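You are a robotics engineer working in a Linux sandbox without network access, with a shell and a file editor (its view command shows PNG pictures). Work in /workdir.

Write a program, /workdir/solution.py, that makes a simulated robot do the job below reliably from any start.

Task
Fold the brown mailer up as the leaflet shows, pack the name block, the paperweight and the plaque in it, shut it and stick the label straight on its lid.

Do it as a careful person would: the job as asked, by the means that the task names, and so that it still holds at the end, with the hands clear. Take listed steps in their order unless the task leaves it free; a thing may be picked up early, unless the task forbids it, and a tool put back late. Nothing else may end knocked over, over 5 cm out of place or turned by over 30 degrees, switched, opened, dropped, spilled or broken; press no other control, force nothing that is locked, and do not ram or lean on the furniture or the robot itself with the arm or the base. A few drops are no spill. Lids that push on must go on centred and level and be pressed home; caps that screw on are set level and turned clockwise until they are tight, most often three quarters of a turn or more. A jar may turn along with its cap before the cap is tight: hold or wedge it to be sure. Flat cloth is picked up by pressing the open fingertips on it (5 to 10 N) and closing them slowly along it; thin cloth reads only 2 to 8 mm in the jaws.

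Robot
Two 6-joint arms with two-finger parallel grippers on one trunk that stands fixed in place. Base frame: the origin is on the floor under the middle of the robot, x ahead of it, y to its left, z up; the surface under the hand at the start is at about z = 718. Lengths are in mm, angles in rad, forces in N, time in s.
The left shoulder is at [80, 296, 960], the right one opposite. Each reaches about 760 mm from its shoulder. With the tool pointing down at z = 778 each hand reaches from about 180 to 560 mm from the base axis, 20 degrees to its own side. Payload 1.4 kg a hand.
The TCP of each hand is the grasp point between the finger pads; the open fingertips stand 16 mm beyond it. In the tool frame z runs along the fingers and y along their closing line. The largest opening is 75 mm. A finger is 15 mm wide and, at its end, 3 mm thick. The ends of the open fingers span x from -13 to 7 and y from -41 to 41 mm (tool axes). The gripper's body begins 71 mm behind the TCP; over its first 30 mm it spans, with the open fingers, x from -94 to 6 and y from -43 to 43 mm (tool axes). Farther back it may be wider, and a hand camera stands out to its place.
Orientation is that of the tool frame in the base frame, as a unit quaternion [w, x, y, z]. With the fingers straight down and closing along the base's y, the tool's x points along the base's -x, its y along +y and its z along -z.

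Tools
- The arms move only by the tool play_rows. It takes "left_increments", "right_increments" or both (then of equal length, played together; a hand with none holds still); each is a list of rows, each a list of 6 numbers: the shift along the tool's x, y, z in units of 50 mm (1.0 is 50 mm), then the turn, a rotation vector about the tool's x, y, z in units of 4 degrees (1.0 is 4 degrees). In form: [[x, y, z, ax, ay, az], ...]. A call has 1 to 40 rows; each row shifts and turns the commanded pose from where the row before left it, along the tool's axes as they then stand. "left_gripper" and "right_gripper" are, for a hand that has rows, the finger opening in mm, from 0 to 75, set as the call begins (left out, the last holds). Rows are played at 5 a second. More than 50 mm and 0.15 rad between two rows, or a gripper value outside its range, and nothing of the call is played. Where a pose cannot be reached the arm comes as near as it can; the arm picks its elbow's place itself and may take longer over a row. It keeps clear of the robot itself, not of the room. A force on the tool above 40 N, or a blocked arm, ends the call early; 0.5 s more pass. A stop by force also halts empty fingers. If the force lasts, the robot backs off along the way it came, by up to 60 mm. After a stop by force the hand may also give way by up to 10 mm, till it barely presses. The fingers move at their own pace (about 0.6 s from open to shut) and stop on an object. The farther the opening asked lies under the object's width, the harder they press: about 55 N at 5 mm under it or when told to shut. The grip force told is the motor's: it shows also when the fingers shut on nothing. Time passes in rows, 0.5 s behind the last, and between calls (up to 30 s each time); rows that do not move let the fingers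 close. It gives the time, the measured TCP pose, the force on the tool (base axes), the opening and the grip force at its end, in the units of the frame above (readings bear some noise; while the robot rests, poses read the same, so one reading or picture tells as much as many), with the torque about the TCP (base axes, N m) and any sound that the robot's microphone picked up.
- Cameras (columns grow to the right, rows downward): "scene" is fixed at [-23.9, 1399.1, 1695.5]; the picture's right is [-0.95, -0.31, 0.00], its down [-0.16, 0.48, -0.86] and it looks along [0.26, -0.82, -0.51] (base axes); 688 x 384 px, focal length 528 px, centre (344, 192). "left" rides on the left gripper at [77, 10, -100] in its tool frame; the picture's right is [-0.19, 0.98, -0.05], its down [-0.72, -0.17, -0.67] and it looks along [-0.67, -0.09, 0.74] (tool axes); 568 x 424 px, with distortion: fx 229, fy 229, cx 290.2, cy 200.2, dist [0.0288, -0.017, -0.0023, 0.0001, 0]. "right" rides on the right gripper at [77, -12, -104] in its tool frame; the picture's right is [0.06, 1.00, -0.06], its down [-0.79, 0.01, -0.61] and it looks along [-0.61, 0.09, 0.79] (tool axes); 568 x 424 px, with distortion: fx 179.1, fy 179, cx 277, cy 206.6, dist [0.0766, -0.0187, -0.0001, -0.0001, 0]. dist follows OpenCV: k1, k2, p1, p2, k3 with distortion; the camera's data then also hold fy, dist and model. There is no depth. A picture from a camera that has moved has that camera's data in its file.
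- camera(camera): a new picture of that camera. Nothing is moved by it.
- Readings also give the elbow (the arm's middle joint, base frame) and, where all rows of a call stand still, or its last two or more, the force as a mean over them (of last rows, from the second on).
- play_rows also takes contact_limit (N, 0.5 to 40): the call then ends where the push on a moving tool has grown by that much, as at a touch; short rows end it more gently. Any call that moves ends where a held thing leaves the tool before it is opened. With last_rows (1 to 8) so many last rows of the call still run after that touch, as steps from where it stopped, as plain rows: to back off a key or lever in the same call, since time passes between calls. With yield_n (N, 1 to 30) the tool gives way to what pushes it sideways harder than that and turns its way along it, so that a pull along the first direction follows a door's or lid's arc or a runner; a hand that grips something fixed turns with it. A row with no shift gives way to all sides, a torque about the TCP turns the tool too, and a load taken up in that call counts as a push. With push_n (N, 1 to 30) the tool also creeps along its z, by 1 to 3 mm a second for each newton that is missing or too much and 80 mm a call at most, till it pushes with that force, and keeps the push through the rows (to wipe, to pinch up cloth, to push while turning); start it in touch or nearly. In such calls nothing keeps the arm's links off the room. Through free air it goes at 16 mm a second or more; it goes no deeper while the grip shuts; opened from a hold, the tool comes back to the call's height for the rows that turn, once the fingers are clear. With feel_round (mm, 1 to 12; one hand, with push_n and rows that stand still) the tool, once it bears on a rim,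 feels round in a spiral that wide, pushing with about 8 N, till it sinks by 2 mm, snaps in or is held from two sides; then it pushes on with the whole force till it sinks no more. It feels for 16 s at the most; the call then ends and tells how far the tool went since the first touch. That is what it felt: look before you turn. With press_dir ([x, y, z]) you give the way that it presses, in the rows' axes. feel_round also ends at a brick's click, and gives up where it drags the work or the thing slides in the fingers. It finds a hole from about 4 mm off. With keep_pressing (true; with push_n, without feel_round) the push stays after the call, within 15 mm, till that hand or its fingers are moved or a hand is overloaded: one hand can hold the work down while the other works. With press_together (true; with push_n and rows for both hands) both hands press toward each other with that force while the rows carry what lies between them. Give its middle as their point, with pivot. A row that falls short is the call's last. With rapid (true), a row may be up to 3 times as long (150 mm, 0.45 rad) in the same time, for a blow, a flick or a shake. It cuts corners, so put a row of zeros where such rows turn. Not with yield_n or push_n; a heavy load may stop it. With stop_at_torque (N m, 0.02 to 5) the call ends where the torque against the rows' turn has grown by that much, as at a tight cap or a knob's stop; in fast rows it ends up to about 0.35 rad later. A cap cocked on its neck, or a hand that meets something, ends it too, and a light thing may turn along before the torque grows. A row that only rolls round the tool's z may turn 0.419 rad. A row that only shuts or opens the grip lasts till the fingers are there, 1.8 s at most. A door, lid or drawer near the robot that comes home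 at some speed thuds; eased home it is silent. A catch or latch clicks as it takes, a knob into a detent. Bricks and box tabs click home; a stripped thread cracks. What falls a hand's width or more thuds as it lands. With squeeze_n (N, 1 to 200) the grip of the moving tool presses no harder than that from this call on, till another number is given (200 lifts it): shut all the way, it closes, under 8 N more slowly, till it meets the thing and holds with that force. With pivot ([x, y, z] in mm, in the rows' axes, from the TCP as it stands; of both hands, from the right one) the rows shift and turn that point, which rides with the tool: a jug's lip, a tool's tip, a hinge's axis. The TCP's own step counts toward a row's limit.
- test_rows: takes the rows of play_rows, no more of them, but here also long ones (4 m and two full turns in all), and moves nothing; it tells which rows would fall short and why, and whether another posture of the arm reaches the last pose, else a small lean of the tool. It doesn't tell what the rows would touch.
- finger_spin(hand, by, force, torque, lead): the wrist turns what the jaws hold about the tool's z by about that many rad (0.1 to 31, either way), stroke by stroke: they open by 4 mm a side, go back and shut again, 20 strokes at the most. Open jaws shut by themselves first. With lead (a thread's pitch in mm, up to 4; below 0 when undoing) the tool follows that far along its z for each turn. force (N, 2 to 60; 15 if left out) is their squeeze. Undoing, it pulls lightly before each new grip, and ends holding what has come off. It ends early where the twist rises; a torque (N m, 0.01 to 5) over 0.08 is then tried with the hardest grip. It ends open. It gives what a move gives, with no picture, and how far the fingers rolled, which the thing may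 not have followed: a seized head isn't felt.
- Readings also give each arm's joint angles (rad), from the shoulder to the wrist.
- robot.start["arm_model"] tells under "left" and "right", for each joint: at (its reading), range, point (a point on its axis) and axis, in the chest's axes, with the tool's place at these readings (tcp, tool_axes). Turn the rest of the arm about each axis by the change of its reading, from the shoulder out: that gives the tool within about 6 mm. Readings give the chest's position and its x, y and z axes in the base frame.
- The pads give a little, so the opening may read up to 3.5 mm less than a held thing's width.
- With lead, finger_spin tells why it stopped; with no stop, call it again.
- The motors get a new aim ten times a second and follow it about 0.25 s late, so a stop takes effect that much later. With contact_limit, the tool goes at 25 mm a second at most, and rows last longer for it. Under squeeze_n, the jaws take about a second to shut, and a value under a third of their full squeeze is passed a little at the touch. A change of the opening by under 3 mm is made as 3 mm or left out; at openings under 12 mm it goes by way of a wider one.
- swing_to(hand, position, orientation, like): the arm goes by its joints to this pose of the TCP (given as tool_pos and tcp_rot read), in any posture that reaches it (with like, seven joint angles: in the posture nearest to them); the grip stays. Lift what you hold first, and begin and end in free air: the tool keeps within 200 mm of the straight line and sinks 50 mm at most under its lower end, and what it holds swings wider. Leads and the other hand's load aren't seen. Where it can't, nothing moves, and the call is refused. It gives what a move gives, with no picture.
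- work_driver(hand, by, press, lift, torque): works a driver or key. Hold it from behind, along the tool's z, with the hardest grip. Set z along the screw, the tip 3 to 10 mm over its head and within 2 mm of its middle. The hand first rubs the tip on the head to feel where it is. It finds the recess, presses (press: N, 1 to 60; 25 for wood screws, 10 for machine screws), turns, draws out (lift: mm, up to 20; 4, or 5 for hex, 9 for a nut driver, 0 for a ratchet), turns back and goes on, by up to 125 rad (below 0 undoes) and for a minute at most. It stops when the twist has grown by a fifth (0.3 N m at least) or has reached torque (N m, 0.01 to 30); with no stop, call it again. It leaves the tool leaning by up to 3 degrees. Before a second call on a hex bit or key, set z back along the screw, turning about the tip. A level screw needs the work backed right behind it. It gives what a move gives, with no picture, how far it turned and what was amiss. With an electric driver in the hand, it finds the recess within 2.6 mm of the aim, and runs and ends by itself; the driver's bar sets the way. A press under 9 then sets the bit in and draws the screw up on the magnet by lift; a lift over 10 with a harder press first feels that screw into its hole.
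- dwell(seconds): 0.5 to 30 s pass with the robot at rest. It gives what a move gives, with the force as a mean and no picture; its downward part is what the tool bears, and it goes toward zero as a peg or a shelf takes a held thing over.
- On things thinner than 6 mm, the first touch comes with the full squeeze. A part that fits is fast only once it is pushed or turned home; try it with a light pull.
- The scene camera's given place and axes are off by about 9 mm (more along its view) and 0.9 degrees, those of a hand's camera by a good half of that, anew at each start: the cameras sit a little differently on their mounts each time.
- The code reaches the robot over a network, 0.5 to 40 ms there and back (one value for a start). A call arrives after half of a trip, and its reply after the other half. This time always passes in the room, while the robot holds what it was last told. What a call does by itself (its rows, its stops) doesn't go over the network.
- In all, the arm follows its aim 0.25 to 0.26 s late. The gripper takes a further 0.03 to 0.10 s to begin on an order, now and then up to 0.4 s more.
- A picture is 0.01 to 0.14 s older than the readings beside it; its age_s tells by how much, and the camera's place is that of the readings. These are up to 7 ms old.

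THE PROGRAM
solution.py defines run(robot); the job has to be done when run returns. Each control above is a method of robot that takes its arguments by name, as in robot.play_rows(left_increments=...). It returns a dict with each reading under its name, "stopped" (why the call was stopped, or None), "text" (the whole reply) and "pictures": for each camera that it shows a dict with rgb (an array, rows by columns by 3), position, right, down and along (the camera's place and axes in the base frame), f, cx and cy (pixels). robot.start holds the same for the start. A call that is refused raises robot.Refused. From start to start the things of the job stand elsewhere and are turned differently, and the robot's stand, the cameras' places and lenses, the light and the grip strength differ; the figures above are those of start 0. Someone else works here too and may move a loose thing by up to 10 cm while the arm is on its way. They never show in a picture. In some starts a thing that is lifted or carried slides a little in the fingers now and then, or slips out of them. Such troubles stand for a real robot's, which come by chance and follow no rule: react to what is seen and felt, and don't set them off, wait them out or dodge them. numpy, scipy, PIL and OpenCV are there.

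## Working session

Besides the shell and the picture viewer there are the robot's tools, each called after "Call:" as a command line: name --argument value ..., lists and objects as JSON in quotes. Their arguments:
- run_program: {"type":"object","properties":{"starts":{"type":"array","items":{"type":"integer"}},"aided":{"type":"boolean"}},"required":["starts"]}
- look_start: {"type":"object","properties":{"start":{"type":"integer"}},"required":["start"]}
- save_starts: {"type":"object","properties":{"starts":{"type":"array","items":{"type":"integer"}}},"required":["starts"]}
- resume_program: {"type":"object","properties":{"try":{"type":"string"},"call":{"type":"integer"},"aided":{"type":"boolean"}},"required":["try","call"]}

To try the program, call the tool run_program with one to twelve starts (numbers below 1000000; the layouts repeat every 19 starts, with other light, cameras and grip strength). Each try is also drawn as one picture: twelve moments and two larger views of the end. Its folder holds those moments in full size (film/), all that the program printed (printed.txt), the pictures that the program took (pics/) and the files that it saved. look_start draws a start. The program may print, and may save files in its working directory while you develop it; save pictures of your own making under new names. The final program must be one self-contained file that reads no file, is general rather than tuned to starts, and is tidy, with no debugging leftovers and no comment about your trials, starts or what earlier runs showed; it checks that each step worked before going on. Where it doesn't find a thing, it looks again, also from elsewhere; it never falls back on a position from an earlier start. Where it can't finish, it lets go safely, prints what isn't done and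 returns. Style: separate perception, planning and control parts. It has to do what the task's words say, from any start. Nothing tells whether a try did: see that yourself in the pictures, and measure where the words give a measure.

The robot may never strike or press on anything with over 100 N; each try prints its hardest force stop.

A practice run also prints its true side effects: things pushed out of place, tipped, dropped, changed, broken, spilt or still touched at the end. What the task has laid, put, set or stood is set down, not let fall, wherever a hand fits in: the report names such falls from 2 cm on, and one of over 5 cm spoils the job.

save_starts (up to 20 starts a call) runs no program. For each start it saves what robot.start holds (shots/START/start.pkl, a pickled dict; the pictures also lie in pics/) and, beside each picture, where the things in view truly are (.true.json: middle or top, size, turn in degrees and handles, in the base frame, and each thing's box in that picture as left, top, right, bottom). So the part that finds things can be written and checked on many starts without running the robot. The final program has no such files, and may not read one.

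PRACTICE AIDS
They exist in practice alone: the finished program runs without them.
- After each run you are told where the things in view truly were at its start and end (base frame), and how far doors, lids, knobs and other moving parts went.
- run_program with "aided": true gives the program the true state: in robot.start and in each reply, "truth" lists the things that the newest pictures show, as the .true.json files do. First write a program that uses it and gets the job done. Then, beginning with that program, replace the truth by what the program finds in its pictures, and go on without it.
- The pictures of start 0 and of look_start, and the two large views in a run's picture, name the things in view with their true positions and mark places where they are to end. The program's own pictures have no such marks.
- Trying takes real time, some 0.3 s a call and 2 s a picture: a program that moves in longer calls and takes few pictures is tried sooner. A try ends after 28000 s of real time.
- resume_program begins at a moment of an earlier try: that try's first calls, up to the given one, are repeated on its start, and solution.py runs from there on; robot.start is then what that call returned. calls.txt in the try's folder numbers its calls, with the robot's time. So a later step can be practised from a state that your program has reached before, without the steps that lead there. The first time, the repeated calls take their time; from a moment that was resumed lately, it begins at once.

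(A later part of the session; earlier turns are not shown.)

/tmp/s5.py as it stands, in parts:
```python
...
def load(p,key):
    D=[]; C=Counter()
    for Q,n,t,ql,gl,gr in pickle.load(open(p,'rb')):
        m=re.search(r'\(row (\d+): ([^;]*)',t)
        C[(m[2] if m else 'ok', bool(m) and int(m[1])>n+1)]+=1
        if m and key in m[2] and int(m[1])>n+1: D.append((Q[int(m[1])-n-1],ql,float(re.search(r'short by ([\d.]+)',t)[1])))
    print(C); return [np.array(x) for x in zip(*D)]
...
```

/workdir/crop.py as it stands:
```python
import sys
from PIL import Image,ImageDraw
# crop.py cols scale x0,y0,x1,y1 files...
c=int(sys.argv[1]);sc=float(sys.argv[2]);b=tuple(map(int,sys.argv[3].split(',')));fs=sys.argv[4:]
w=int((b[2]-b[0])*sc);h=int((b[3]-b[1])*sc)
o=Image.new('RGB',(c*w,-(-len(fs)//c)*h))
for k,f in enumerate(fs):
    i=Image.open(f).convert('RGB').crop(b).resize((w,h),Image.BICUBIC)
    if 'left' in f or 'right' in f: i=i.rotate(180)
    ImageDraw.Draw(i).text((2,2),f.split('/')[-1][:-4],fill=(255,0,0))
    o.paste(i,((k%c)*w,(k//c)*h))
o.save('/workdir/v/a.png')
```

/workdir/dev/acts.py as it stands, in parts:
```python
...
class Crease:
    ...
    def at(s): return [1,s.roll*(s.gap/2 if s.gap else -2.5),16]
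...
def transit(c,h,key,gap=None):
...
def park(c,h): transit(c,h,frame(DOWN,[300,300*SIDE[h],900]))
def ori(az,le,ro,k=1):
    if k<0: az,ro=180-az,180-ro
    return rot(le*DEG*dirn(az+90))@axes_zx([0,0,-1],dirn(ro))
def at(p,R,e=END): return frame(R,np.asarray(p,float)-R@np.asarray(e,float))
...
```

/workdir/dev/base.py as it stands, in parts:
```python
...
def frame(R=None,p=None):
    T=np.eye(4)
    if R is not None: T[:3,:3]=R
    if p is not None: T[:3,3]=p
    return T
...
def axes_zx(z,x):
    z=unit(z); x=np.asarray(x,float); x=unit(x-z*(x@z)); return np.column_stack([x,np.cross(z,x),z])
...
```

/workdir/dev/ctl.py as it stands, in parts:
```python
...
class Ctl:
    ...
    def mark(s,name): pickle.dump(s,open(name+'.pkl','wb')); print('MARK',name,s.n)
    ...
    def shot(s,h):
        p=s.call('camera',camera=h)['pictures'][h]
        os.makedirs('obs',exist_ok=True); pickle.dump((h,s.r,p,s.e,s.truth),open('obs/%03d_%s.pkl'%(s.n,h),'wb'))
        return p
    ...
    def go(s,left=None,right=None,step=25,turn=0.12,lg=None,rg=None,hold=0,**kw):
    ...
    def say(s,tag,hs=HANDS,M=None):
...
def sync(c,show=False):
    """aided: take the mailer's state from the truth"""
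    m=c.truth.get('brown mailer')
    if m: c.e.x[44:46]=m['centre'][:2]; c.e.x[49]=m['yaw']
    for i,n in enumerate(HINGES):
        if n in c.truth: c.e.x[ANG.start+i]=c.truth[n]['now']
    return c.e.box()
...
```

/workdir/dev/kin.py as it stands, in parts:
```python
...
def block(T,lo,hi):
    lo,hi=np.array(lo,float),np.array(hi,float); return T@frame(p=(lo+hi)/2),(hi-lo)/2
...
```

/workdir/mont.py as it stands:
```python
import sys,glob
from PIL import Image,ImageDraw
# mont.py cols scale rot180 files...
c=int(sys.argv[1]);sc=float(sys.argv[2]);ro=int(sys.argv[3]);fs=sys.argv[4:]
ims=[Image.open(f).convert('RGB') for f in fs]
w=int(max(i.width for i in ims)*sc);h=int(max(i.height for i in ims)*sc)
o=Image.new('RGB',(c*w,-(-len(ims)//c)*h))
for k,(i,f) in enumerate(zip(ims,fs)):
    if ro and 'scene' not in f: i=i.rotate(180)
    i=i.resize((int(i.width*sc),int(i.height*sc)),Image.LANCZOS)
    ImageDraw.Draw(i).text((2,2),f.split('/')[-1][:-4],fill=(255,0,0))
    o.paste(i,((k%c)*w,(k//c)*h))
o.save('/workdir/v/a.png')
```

View /workdir/v/a.png

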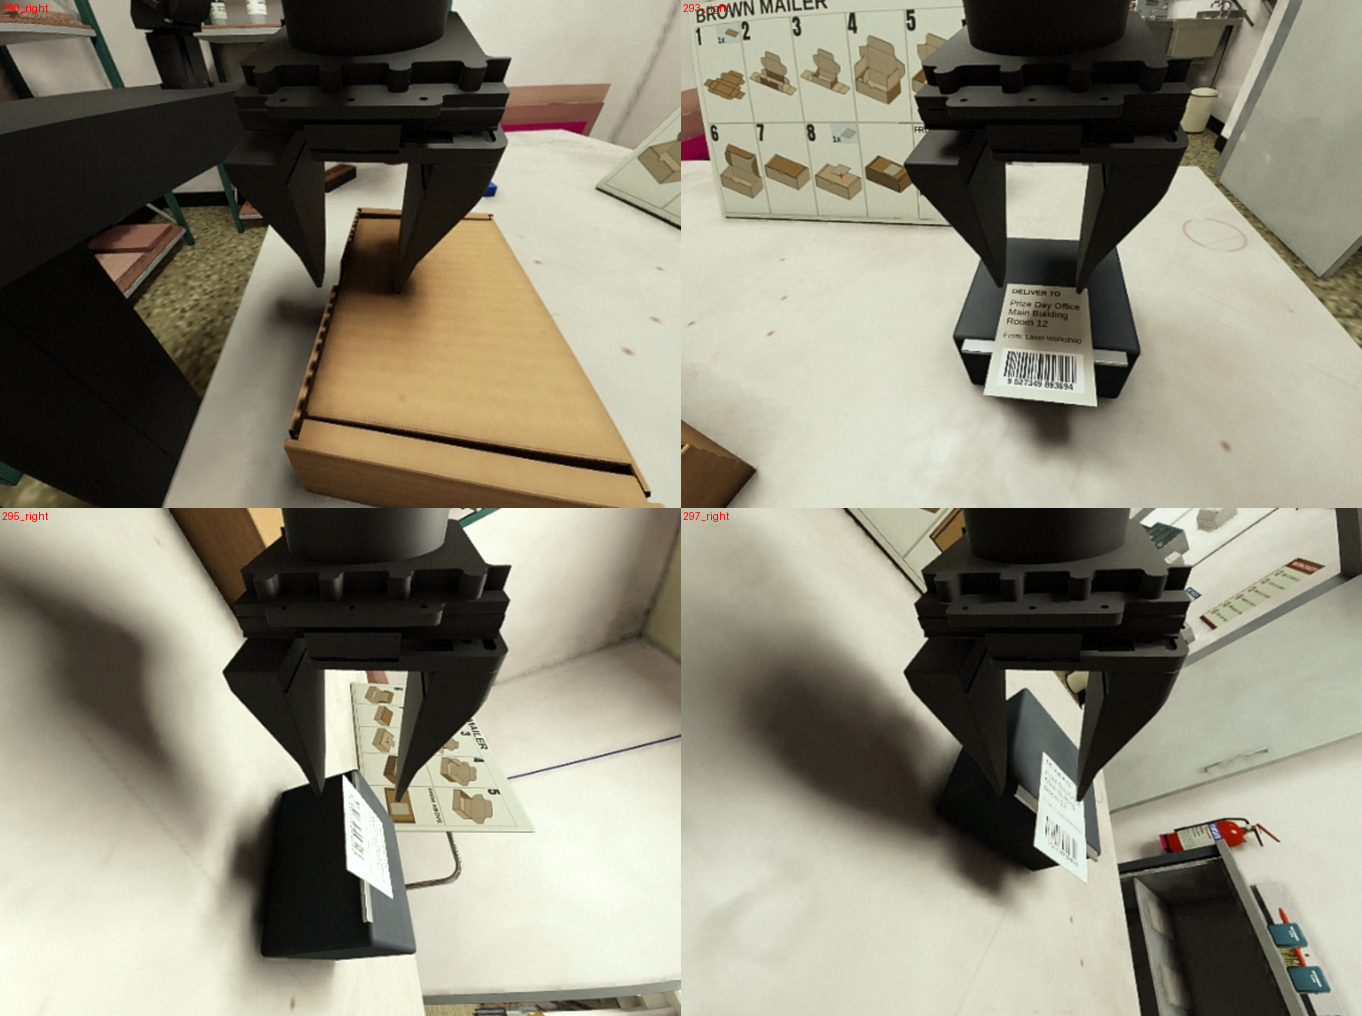

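```bash
cd /workdir && cat > solution.py <<'E'
import sys,time; sys.path.insert(0,'/workdir/dev')
from acts import *
def grip(tau,beta,side,y=-27,z=0):
    R=rot([-tau*DEG,0,0])@rot([0,0,beta*DEG])@axes_zx([0,1,0],[side,0,0]); return at([0,y,z],R)
def lab(c): t=c.truth['label']; print('   label',t['centre'],t['yaw'],t['tilt'],t['size'],t['foot_top_z'])
def run(robot):
    c=Ctl.load(robot,'075_start8/shut'); h='right'; M=sync(c)
    t=c.truth['label']; L=frame(rot([0,0,t['yaw']*DEG]),t['centre']); c.L=L
    c.things={'feeder':block(L,[-60,-18,-76],[60,102,0])}
    transit(c,'left',at([470,-130,830],ori(100,35,100)),75)
    transit(c,h,L@grip(27,0,1,-60,3),20); c.shot(h)
    c.go(right=L@grip(27,0,1,-27,-2),step=10,hold=1); c.shot(h); lab(c)
    c.go(rg=0,hold=4,squeeze_n=200); c.say('grip',h,L); c.shot(h); c.shot('left'); lab(c); c.mark('grip')
    for y,z in ((-32,8),(-40,20),(-55,35),(-80,50)):
        c.go(right=L@grip(27+z/4,0,1,y,z),step=6); c.say('pull',h,L); c.shot('left'); lab(c)
    c.shot(h); c.mark('lifted')
E
```

```text
(no output)
```

Call:
resume_program --try "075_start8" --call 235 --aided true

```text
start 8: the program ran to its end; ended at 594 s after 17 calls; force stops 0; side effects: pm label is still touched; picture: runs/077_start8/film.png
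truly, at the start (base frame, mm): brown mailer middle [458.0, 58.0, 726.0], turned 168.0 degrees; name block middle [267.0, 302.0, 733.0], turned 65.0 degrees; brown mailer inside top [457.0, 54.0, 727.0], turned 168.0 degrees; paperweight middle [361.0, 422.0, 732.0], turned -68.0 degrees; plaque middle [478.0, 274.0, 732.0], turned -171.0 degrees; label middle [549.0, -261.0, 800.0], turned -78.0 degrees; brown mailer right lid wing middle [330.0, -80.0, 726.0], turned to 0.0 degrees (shut 90.0, open 0.0); brown mailer right back ear middle [335.0, 2.0, 726.0], turned to 0.0 degrees (shut 90.0, open 0.0); brown mailer lid middle [425.0, -99.0, 726.0], turned to -0.0 degrees (shut 90.0, open 0.0); brown mailer back wall middle [441.0, -21.0, 726.0], turned to -0.0 degrees (shut 90.0, open 0.0); brown mailer right front ear middle [368.0, 158.0, 726.0], turned to -0.0 degrees (shut 90.0, open 0.0); brown mailer tuck flap middle [410.0, -173.0, 726.0], turned to -0.0 degrees (shut 90.0, open 0.0); brown mailer right outer wall middle [344.0, 82.0, 726.0], turned to -0.0 degrees (shut 90.0, open 0.0); brown mailer right wall top middle [314.0, 88.0, 726.0], turned to 0.0 degrees (shut 90.0, open 0.0); brown mailer right inner wall middle [284.0, 94.0, 726.0], turned to 0.0 degrees (shut 90.0, open 0.0); brown mailer left lid wing middle [520.0, -119.0, 726.0], turned to 0.0 degrees (shut 90.0, open 0.0)
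truly, at the end (base frame, mm): name block middle [267.0, 302.0, 733.0], turned 65.0 degrees; paperweight middle [361.0, 422.0, 732.0], turned -68.0 degrees; plaque middle [478.0, 274.0, 732.0], turned -171.0 degrees; label middle [489.0, -275.0, 830.0], turned -78.0 degrees; brown mailer left wall top middle [384.0, 86.0, 781.0], turned to 93.7 degrees (shut 90.0, open 0.0); brown mailer back wall middle [435.0, 0.0, 753.0], turned to 91.1 degrees (shut 90.0, open 0.0); brown mailer left lid wing middle [385.0, 75.0, 759.0], turned to 99.1 degrees (shut 90.0, open 0.0); brown mailer lid middle [383.0, 1.0, 778.0], turned to 91.5 degrees (shut 90.0, open 0.0); brown mailer left inner wall middle [384.0, 82.0, 753.0], turned to 85.6 degrees (shut 90.0, open 0.0); brown mailer left outer wall middle [384.0, 89.0, 754.0], turned to 89.5 degrees (shut 90.0, open 0.0); brown mailer tuck flap middle [332.0, 2.0, 752.0], turned to 88.0 degrees (shut 90.0, open 0.0); brown mailer front wall middle [329.0, 2.0, 753.0], turned to 89.4 degrees (shut 90.0, open 0.0); brown mailer right wall top middle [381.0, -84.0, 781.0], turned to 92.5 degrees (shut 90.0, open 0.0); brown mailer right inner wall middle [381.0, -80.0, 754.0], turned to 86.7 degrees (shut 90.0, open 0.0); label feeder middle [591.0, -252.0, 762.0], turned -78.0 degrees; brown mailer right outer wall middle [381.0, -88.0, 754.0], turned to 89.5 degrees (shut 90.0, open 0.0)
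truly, parts that move: brown mailer right lid wing turns from 90 (shut) to 0 (open) degrees: 0 at the start, 0 to 97 on the way, 97 at the end; brown mailer right back ear turns from 90 (shut) to 0 (open) degrees: 0 at the start, 0 to 0 on the way, 0 at the end; brown mailer lid turns from 90 (shut) to 0 (open) degrees: -0 at the start, -0 to 91.5 on the way, 91.5 at the end; brown mailer back wall turns from 90 (shut) to 0 (open) degrees: -0 at the start, -0 to 91.1 on the way, 91.1 at the end; brown mailer right front ear turns from 90 (shut) to 0 (open) degrees: -0 at the start, -0 to 89.5 on the way, 89.5 at the end; brown mailer tuck flap turns from 90 (shut) to 0 (open) degrees: -0 at the start, -0 to 88 on the way, 88 at the end; brown mailer right outer wall turns from 90 (shut) to 0 (open) degrees: -0 at the start, -0 to 89.5 on the way, 89.5 at the end; brown mailer right wall top turns from 90 (shut) to 0 (open) degrees: 0 at the start, 0 to 92.5 on the way, 92.5 at the end
   > 236 left hand out of reach, approached as far as the arm can: row 28 (row 28: the arm would meet the other arm; short by 12.0 mm and 0.035 rad)
   apart 3.0
   > 237 right hand out of reach, approached as far as the arm can: row 1 (row 1: the arm would meet the other arm; short by 13.0 mm and 0.07 rad)
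   apart 4.0
   label [549.0, -261.0, 800.0] -78.0 0 [60.0, 80.0, 0.0] [799.0, 800.0]
241 grip: r[0.2 -28.1 6.2] d[-0.2 1.1 -8.2] F[-1 -2 3] g0
   label [551.0, -261.0, 805.0] -78.0 0 [60.0, 80.0, 0.0] [799.0, 812.0]
MARK grip 243
244 pull: r[-0.3 -36.2 7.4] d[0.3 4.2 0.6] F[1 -0 -3] g0
   label [543.0, -262.0, 806.0] -78.0 0 [60.0, 80.0, 0.0] [799.0, 813.0]
246 pull: r[0.2 -43.6 19.2] d[-0.2 3.6 0.8] F[0 2 -3] g0
   label [535.0, -264.0, 813.0] -78.0 17 [60.0, 80.0, 0.0] [799.0, 826.0]
248 pull: r[0.2 -60 34.2] d[-0.2 5 0.8] F[0 3 -2] g0
   label [516.0, -269.0, 821.0] -78.0 32 [60.0, 80.0, 0.0] [799.0, 842.0]
250 pull: r[1.4 -83.6 49] d[-1.4 3.6 1] F[0 3 -2] g0
   label [489.0, -275.0, 830.0] -78.0 44 [60.0, 80.0, 0.0] [803.0, 858.0]
MARK lifted 252
```

```bash
cd /workdir && python mont.py 3 0.85 1 runs/077_start8/pics/*.png; ls runs/077_start8/pics
```

```text
294_right.json
294_right.png
296_right.json
296_right.png
298_right.json
298_right.png
299_left.json
299_left.png
301_left.json
301_left.png
303_left.json
303_left.png
305_left.json
305_left.png
307_left.json
307_left.png
308_right.json
308_right.png
```

View /workdir/v/a.png

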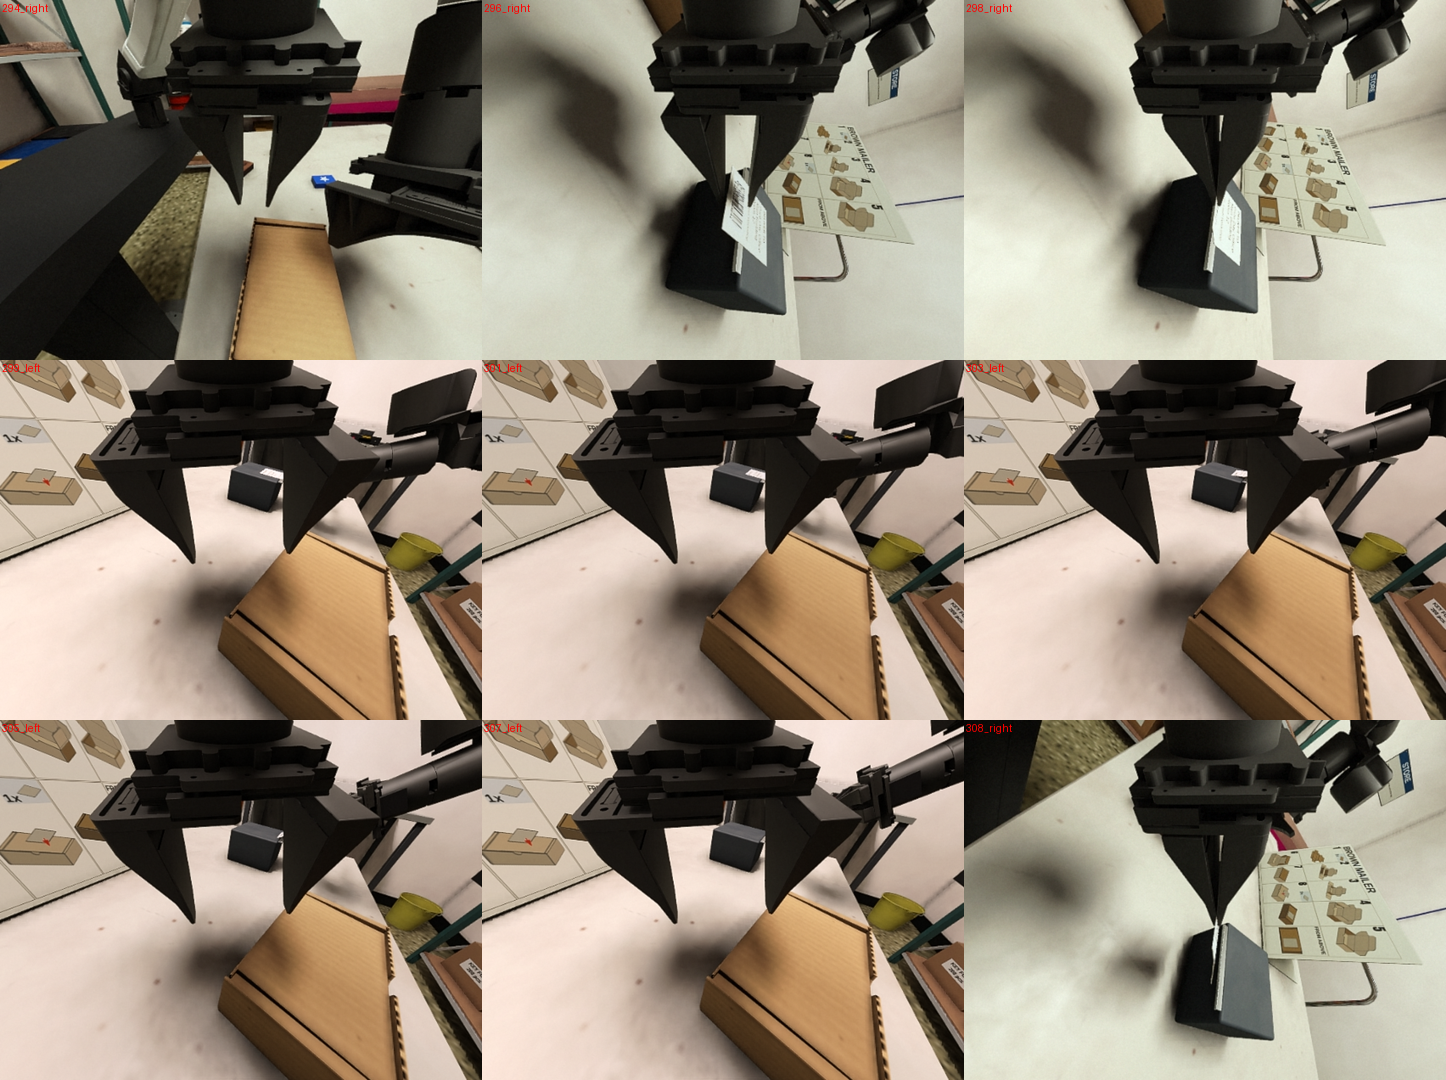

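```bash
cd /workdir && cat > solution.py <<'E'
import sys,time; sys.path.insert(0,'/workdir/dev')
from acts import *
def grip(tau,beta,side,y=-27,z=0):
    R=rot([-tau*DEG,0,0])@rot([0,0,beta*DEG])@axes_zx([0,1,0],[side,0,0]); return at([0,y,z],R)
def lab(c): t=c.truth['label']; print('   label',t['centre'],t['yaw'],t['tilt'],t['size'],t['foot_top_z'])
def run(robot):
    c=Ctl.load(robot,'077_start8/lifted'); h='right'; M=sync(c); c.fails=0
    L=M@frame(p=[15,2,54.5])
    transit(c,'left',M@at([-60,15,85],ori(180,30,180)),75)
    c.go(right=[L@grip(42,0,1,-15,80)]); c.shot('left'); lab(c)
    for y,z in ((-12,52),(-14,40),(-19,28),(-25,14),(-27,6)):
        c.go(right=L@grip(42,0,1,y,z),step=6,hold=1); c.say('lay',h,L); c.shot('left'); lab(c)
    c.mark('laid')
    c.go(right=L@grip(42,0,1,-27,10),rg=12,hold=3); c.shot('left'); lab(c)
    for y,z in ((-35,14),(-45,20),(-60,35)):
        c.go(right=L@grip(42,0,1,y,z),step=6,hold=1); c.say('away',h,L); c.shot('left'); lab(c)
    c.mark('left')
E
```

```text
(no output)
```

Call:
resume_program --try "077_start8" --call 252 --aided true

```text
start 8: the program ran to its end; ended at 614 s after 21 calls; force stops 0; side effects: pm label is still touched; picture: runs/078_start8/film.png
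truly, at the start (base frame, mm): brown mailer middle [458.0, 58.0, 726.0], turned 168.0 degrees; name block middle [267.0, 302.0, 733.0], turned 65.0 degrees; brown mailer inside top [457.0, 54.0, 727.0], turned 168.0 degrees; paperweight middle [361.0, 422.0, 732.0], turned -68.0 degrees; plaque middle [478.0, 274.0, 732.0], turned -171.0 degrees; label middle [549.0, -261.0, 800.0], turned -78.0 degrees; brown mailer right lid wing middle [330.0, -80.0, 726.0], turned to 0.0 degrees (shut 90.0, open 0.0); brown mailer right back ear middle [335.0, 2.0, 726.0], turned to 0.0 degrees (shut 90.0, open 0.0); brown mailer lid middle [425.0, -99.0, 726.0], turned to -0.0 degrees (shut 90.0, open 0.0); brown mailer back wall middle [441.0, -21.0, 726.0], turned to -0.0 degrees (shut 90.0, open 0.0); brown mailer right front ear middle [368.0, 158.0, 726.0], turned to -0.0 degrees (shut 90.0, open 0.0); brown mailer tuck flap middle [410.0, -173.0, 726.0], turned to -0.0 degrees (shut 90.0, open 0.0); brown mailer right outer wall middle [344.0, 82.0, 726.0], turned to -0.0 degrees (shut 90.0, open 0.0); brown mailer right wall top middle [314.0, 88.0, 726.0], turned to 0.0 degrees (shut 90.0, open 0.0); brown mailer right inner wall middle [284.0, 94.0, 726.0], turned to 0.0 degrees (shut 90.0, open 0.0); brown mailer left lid wing middle [520.0, -119.0, 726.0], turned to 0.0 degrees (shut 90.0, open 0.0)
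truly, at the end (base frame, mm): brown mailer middle [343.0, 2.0, 739.0], turned -96.0 degrees; name block middle [267.0, 302.0, 733.0], turned 65.0 degrees; paperweight middle [361.0, 422.0, 732.0], turned -68.0 degrees; plaque middle [478.0, 274.0, 732.0], turned -171.0 degrees; label middle [352.0, -22.0, 806.0], turned -101.0 degrees; brown mailer lid middle [345.0, 10.0, 791.0], turned to 91.4 degrees (shut 90.0, open 0.0); brown mailer right wall top middle [335.0, -74.0, 806.0], turned to 92.5 degrees (shut 90.0, open 0.0); brown mailer tuck flap middle [293.0, 11.0, 765.0], turned to 88.1 degrees (shut 90.0, open 0.0); brown mailer front wall middle [290.0, 12.0, 766.0], turned to 89.4 degrees (shut 90.0, open 0.0); brown mailer left wall top middle [353.0, 94.0, 780.0], turned to 93.7 degrees (shut 90.0, open 0.0); brown mailer right lid wing middle [337.0, -66.0, 783.0], turned to 97.0 degrees (shut 90.0, open 0.0); brown mailer right front ear middle [305.0, -75.0, 778.0], turned to 89.5 degrees (shut 90.0, open 0.0); brown mailer right inner wall middle [335.0, -74.0, 778.0], turned to 86.7 degrees (shut 90.0, open 0.0); brown mailer left lid wing middle [352.0, 80.0, 761.0], turned to 99.1 degrees (shut 90.0, open 0.0); brown mailer right outer wall middle [335.0, -81.0, 780.0], turned to 89.5 degrees (shut 90.0, open 0.0); brown mailer left inner wall middle [352.0, 86.0, 754.0], turned to 85.6 degrees (shut 90.0, open 0.0)
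truly, parts that move: brown mailer right lid wing turns from 90 (shut) to 0 (open) degrees: 0 at the start, 0 to 97 on the way, 97 at the end; brown mailer right back ear turns from 90 (shut) to 0 (open) degrees: 0 at the start, 0 to 0 on the way, 0 at the end; brown mailer lid turns from 90 (shut) to 0 (open) degrees: -0 at the start, -0 to 91.5 on the way, 91.4 at the end; brown mailer back wall turns from 90 (shut) to 0 (open) degrees: -0 at the start, -0 to 91.1 on the way, 91 at the end; brown mailer right front ear turns from 90 (shut) to 0 (open) degrees: -0 at the start, -0 to 89.5 on the way, 89.5 at the end; brown mailer tuck flap turns from 90 (shut) to 0 (open) degrees: -0 at the start, -0 to 88.1 on the way, 88.1 at the end; brown mailer right outer wall turns from 90 (shut) to 0 (open) degrees: -0 at the start, -0 to 89.5 on the way, 89.5 at the end; brown mailer right wall top turns from 90 (shut) to 0 (open) degrees: 0 at the start, 0 to 92.5 on the way, 92.5 at the end
   HANDS near -9 9 12
   label [387.0, -73.0, 845.0] -96.0 47 [60.0, 80.0, 0.0] [811.0, 879.0]
   HANDS near -11 3 6
256 lay: r[39.5 -13.1 66.1] d[-39.5 1.1 -14.1] F[22 -3 11] g0
   label [398.0, -61.0, 828.0] -98.0 43 [60.0, 80.0, 0.0] [798.0, 859.0]
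   HANDS near -1 0 4
258 lay: r[36 -12.6 59.1] d[-36 -1.4 -19.1] F[21 -2 14] g0
   label [400.0, -57.0, 822.0] -99.0 41 [60.0, 80.0, 0.0] [794.0, 850.0]
   HANDS near 2 0 4
260 lay: r[33.9 -14 50.8] d[-33.9 -5 -22.8] F[19 -1 15] g0
   label [399.0, -55.0, 815.0] -100.0 39 [60.0, 80.0, 0.0] [788.0, 841.0]
   HANDS near 6 0 4
262 lay: r[30.7 -17.7 38.3] d[-30.7 -7.3 -24.3] F[21 -2 17] g0
   label [398.0, -51.0, 805.0] -101.0 34 [60.0, 80.0, 0.0] [782.0, 827.0]
264 lay: r[5.4 -28.3 11.3] d[-5.4 1.3 -5.3] F[3 0 2] g0
   label [390.0, -19.0, 789.0] -92.0 3 [60.0, 80.0, 0.0] [780.0, 798.0]
MARK laid 265
   label [387.0, -18.0, 786.0] -93.0 3 [60.0, 80.0, 0.0] [780.0, 793.0]
268 away: r[3.5 -36.6 14.7] d[-3.5 1.6 -0.7] F[-1 2 -1] g12 box[-26 -20 -54] -90 t0
   label [379.0, -20.0, 788.0] -95.0 3 [60.0, 80.0, 0.0] [780.0, 796.0]
270 away: r[3.1 -46.9 21.3] d[-3.1 1.9 -1.3] F[-1 2 -2] g12 box[-22 -31 -51] -93 t2
   label [367.0, -21.0, 794.0] -98.0 3 [60.0, 80.0, 0.0] [783.0, 804.0]
272 away: r[1.4 -62.1 34.3] d[-1.4 2.1 0.7] F[-1 1 -2] g12 box[-14 -46 -41] -96 t9
   label [352.0, -22.0, 806.0] -101.0 9 [60.0, 80.0, 0.0] [793.0, 819.0]
MARK left 273
```

```bash
cd /workdir && python crop.py 4 1.3 140,20,440,260 runs/078_start8/pics/*left.png
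```

```text
(no output)
```

View /workdir/v/a.png

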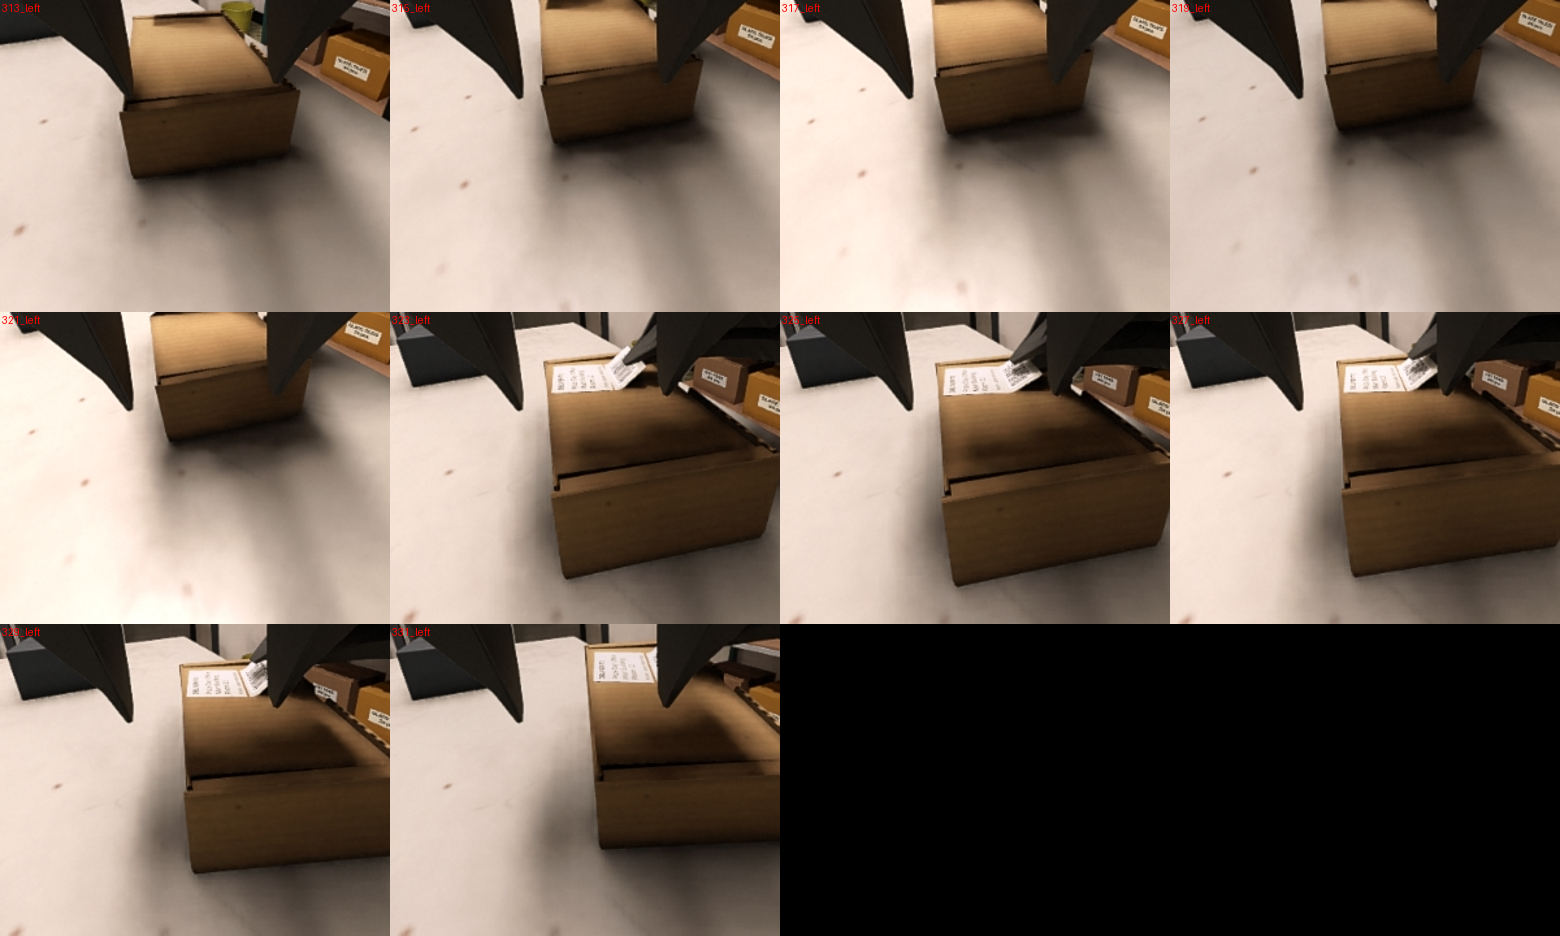

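```bash
cd /workdir && cat > solution.py <<'E'
import sys,time; sys.path.insert(0,'/workdir/dev')
from acts import *
def grip(tau,beta,side,y=-27,z=0):
    R=rot([-tau*DEG,0,0])@rot([0,0,beta*DEG])@axes_zx([0,1,0],[side,0,0]); return at([0,y,z],R)
def lab(c): t=c.truth['label']; print('   label',t['centre'],t['yaw'],t['tilt'],t['size'],t['foot_top_z'])
def run(robot):
    c=Ctl.load(robot,'078_start8/laid'); h='right'; M=sync(c); c.fails=0
    L=M@frame(p=[15,2,54.5]); P=lambda y,z:L@at([3,y,z],ori(180,30,180))
    c.go(left=P(22,20),lg=0); c.go(left=[P(22,0),(P(22,0),-7*Z)],hold=1); c.say('press',M=L); c.shot('left')
    c.go(right=L@grip(42,0,1,-25,12),rg=12,hold=3); c.shot('left'); lab(c)
    for y,z in ((-32,12),(-39,13),(-46,15),(-55,18),(-70,30)):
        c.go(right=L@grip(42,0,1,y,z),step=6,hold=1); c.say('away',h,L); c.shot('left'); lab(c)
    c.mark('left')
    park(c,'right'); c.go(left=[P(22,0),P(22,30)]); c.shot('left'); lab(c)
    for y in (0,-27): c.go(left=[P(y,25),P(y,0),(P(y,0),-7*Z)],hold=2); c.go(left=[P(y,0),P(y,25)]); c.shot('left'); lab(c)
    c.say('end')
E
```

```text
(no output)
```

Call:
resume_program --try "078_start8" --call 265 --aided true

```text
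start 8: the program ran to its end; ended at 633 s after 24 calls; force stops 0; side effects: none; picture: runs/079_start8/film.png
truly, at the start (base frame, mm): brown mailer middle [458.0, 58.0, 726.0], turned 168.0 degrees; name block middle [267.0, 302.0, 733.0], turned 65.0 degrees; brown mailer inside top [457.0, 54.0, 727.0], turned 168.0 degrees; paperweight middle [361.0, 422.0, 732.0], turned -68.0 degrees; plaque middle [478.0, 274.0, 732.0], turned -171.0 degrees; label middle [549.0, -261.0, 800.0], turned -78.0 degrees; brown mailer right lid wing middle [330.0, -80.0, 726.0], turned to 0.0 degrees (shut 90.0, open 0.0); brown mailer right back ear middle [335.0, 2.0, 726.0], turned to 0.0 degrees (shut 90.0, open 0.0); brown mailer lid middle [425.0, -99.0, 726.0], turned to -0.0 degrees (shut 90.0, open 0.0); brown mailer back wall middle [441.0, -21.0, 726.0], turned to -0.0 degrees (shut 90.0, open 0.0); brown mailer right front ear middle [368.0, 158.0, 726.0], turned to -0.0 degrees (shut 90.0, open 0.0); brown mailer tuck flap middle [410.0, -173.0, 726.0], turned to -0.0 degrees (shut 90.0, open 0.0); brown mailer right outer wall middle [344.0, 82.0, 726.0], turned to -0.0 degrees (shut 90.0, open 0.0); brown mailer right wall top middle [314.0, 88.0, 726.0], turned to 0.0 degrees (shut 90.0, open 0.0); brown mailer right inner wall middle [284.0, 94.0, 726.0], turned to 0.0 degrees (shut 90.0, open 0.0); brown mailer left lid wing middle [520.0, -119.0, 726.0], turned to 0.0 degrees (shut 90.0, open 0.0)
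truly, at the end (base frame, mm): name block middle [267.0, 302.0, 733.0], turned 65.0 degrees; plaque middle [478.0, 274.0, 732.0], turned -171.0 degrees; label middle [384.0, -18.0, 781.0], turned -93.0 degrees; brown mailer lid middle [376.0, 15.0, 778.0], turned to 91.5 degrees (shut 90.0, open 0.0); brown mailer tuck flap middle [325.0, 14.0, 752.0], turned to 88.1 degrees (shut 90.0, open 0.0); brown mailer front wall middle [322.0, 14.0, 753.0], turned to 89.3 degrees (shut 90.0, open 0.0); brown mailer right wall top middle [378.0, -70.0, 781.0], turned to 92.5 degrees (shut 90.0, open 0.0); brown mailer right lid wing middle [378.0, -59.0, 759.0], turned to 97.0 degrees (shut 90.0, open 0.0); brown mailer right inner wall middle [378.0, -66.0, 754.0], turned to 86.7 degrees (shut 90.0, open 0.0); brown mailer back wall middle [429.0, 17.0, 753.0], turned to 91.1 degrees (shut 90.0, open 0.0); brown mailer right outer wall middle [378.0, -73.0, 754.0], turned to 89.5 degrees (shut 90.0, open 0.0); brown mailer left wall top middle [374.0, 100.0, 781.0], turned to 93.7 degrees (shut 90.0, open 0.0); brown mailer left inner wall middle [374.0, 97.0, 753.0], turned to 85.6 degrees (shut 90.0, open 0.0); brown mailer left outer wall middle [374.0, 104.0, 754.0], turned to 89.5 degrees (shut 90.0, open 0.0); label feeder middle [591.0, -252.0, 762.0], turned -78.0 degrees; leaflet middle [788.0, 116.0, 857.0], turned -78.0 degrees
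truly, parts that move: brown mailer right lid wing turns from 90 (shut) to 0 (open) degrees: 0 at the start, 0 to 97 on the way, 97 at the end; brown mailer right back ear turns from 90 (shut) to 0 (open) degrees: 0 at the start, 0 to 0 on the way, 0 at the end; brown mailer lid turns from 90 (shut) to 0 (open) degrees: -0 at the start, -0 to 91.5 on the way, 91.5 at the end; brown mailer back wall turns from 90 (shut) to 0 (open) degrees: -0 at the start, -0 to 91.4 on the way, 91.1 at the end; brown mailer right front ear turns from 90 (shut) to 0 (open) degrees: -0 at the start, -0 to -0 on the way, -0 at the end; brown mailer tuck flap turns from 90 (shut) to 0 (open) degrees: -0 at the start, -0 to 88.4 on the way, 88.1 at the end; brown mailer right outer wall turns from 90 (shut) to 0 (open) degrees: -0 at the start, -0 to 89.5 on the way, 89.5 at the end; brown mailer right wall top turns from 90 (shut) to 0 (open) degrees: 0 at the start, 0 to 92.5 on the way, 92.5 at the end
267 press: l[5.3 27.8 1.9] d[-2.3 -5.8 -1.9] F[-4 -3 20] g15 r[14 -19.8 10.8] d[-3.6 0.9 -4.8] F[3 0 2] g0 box[-16 -2 -54] -87 t0
   label [386.0, -17.0, 786.0] -93.0 3 [60.0, 80.0, 0.0] [780.0, 793.0]
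271 away: r[2.6 -34.7 12.3] d[-2.6 2.7 -0.3] F[-2 1 -2] g12
   label [384.0, -17.0, 781.0] -93.0 3 [60.0, 80.0, 0.0] [780.0, 783.0]
273 away: r[0.9 -41.8 14.4] d[-0.9 2.8 -1.4] F[-1 2 -1] g12
   label [384.0, -17.0, 781.0] -93.0 3 [60.0, 80.0, 0.0] [780.0, 783.0]
275 away: r[1.5 -47.7 15.7] d[-1.5 1.7 -0.7] F[-1 2 -2] g12
   label [384.0, -17.0, 781.0] -93.0 3 [60.0, 80.0, 0.0] [780.0, 783.0]
277 away: r[0.7 -58.1 19.6] d[-0.7 3.1 -1.6] F[-1 2 -2] g12
   label [384.0, -17.0, 781.0] -93.0 3 [60.0, 80.0, 0.0] [780.0, 783.0]
279 away: r[1.1 -72.8 29.6] d[-1.1 2.8 0.4] F[-2 1 -2] g12
   label [384.0, -17.0, 781.0] -93.0 3 [60.0, 80.0, 0.0] [780.0, 783.0]
MARK left 280
   label [384.0, -17.0, 781.0] -93.0 3 [60.0, 80.0, 0.0] [780.0, 783.0]
   label [384.0, -17.0, 781.0] -93.0 3 [60.0, 80.0, 0.0] [780.0, 783.0]
   label [384.0, -18.0, 781.0] -93.0 3 [60.0, 80.0, 0.0] [778.0, 783.0]
289 end: l[18.2 -26.7 78.9] d[-0.2 1.7 0.6] F[0 1 -3] g0 r[311.5 -95.5 159.4] d[-0.4 5.5 -1.3] F[-0 -0 -1] g12
```

```bash
cd /workdir && python crop.py 4 1.3 140,60,440,300 runs/079_start8/pics/*left.png
```

```text
(no output)
```

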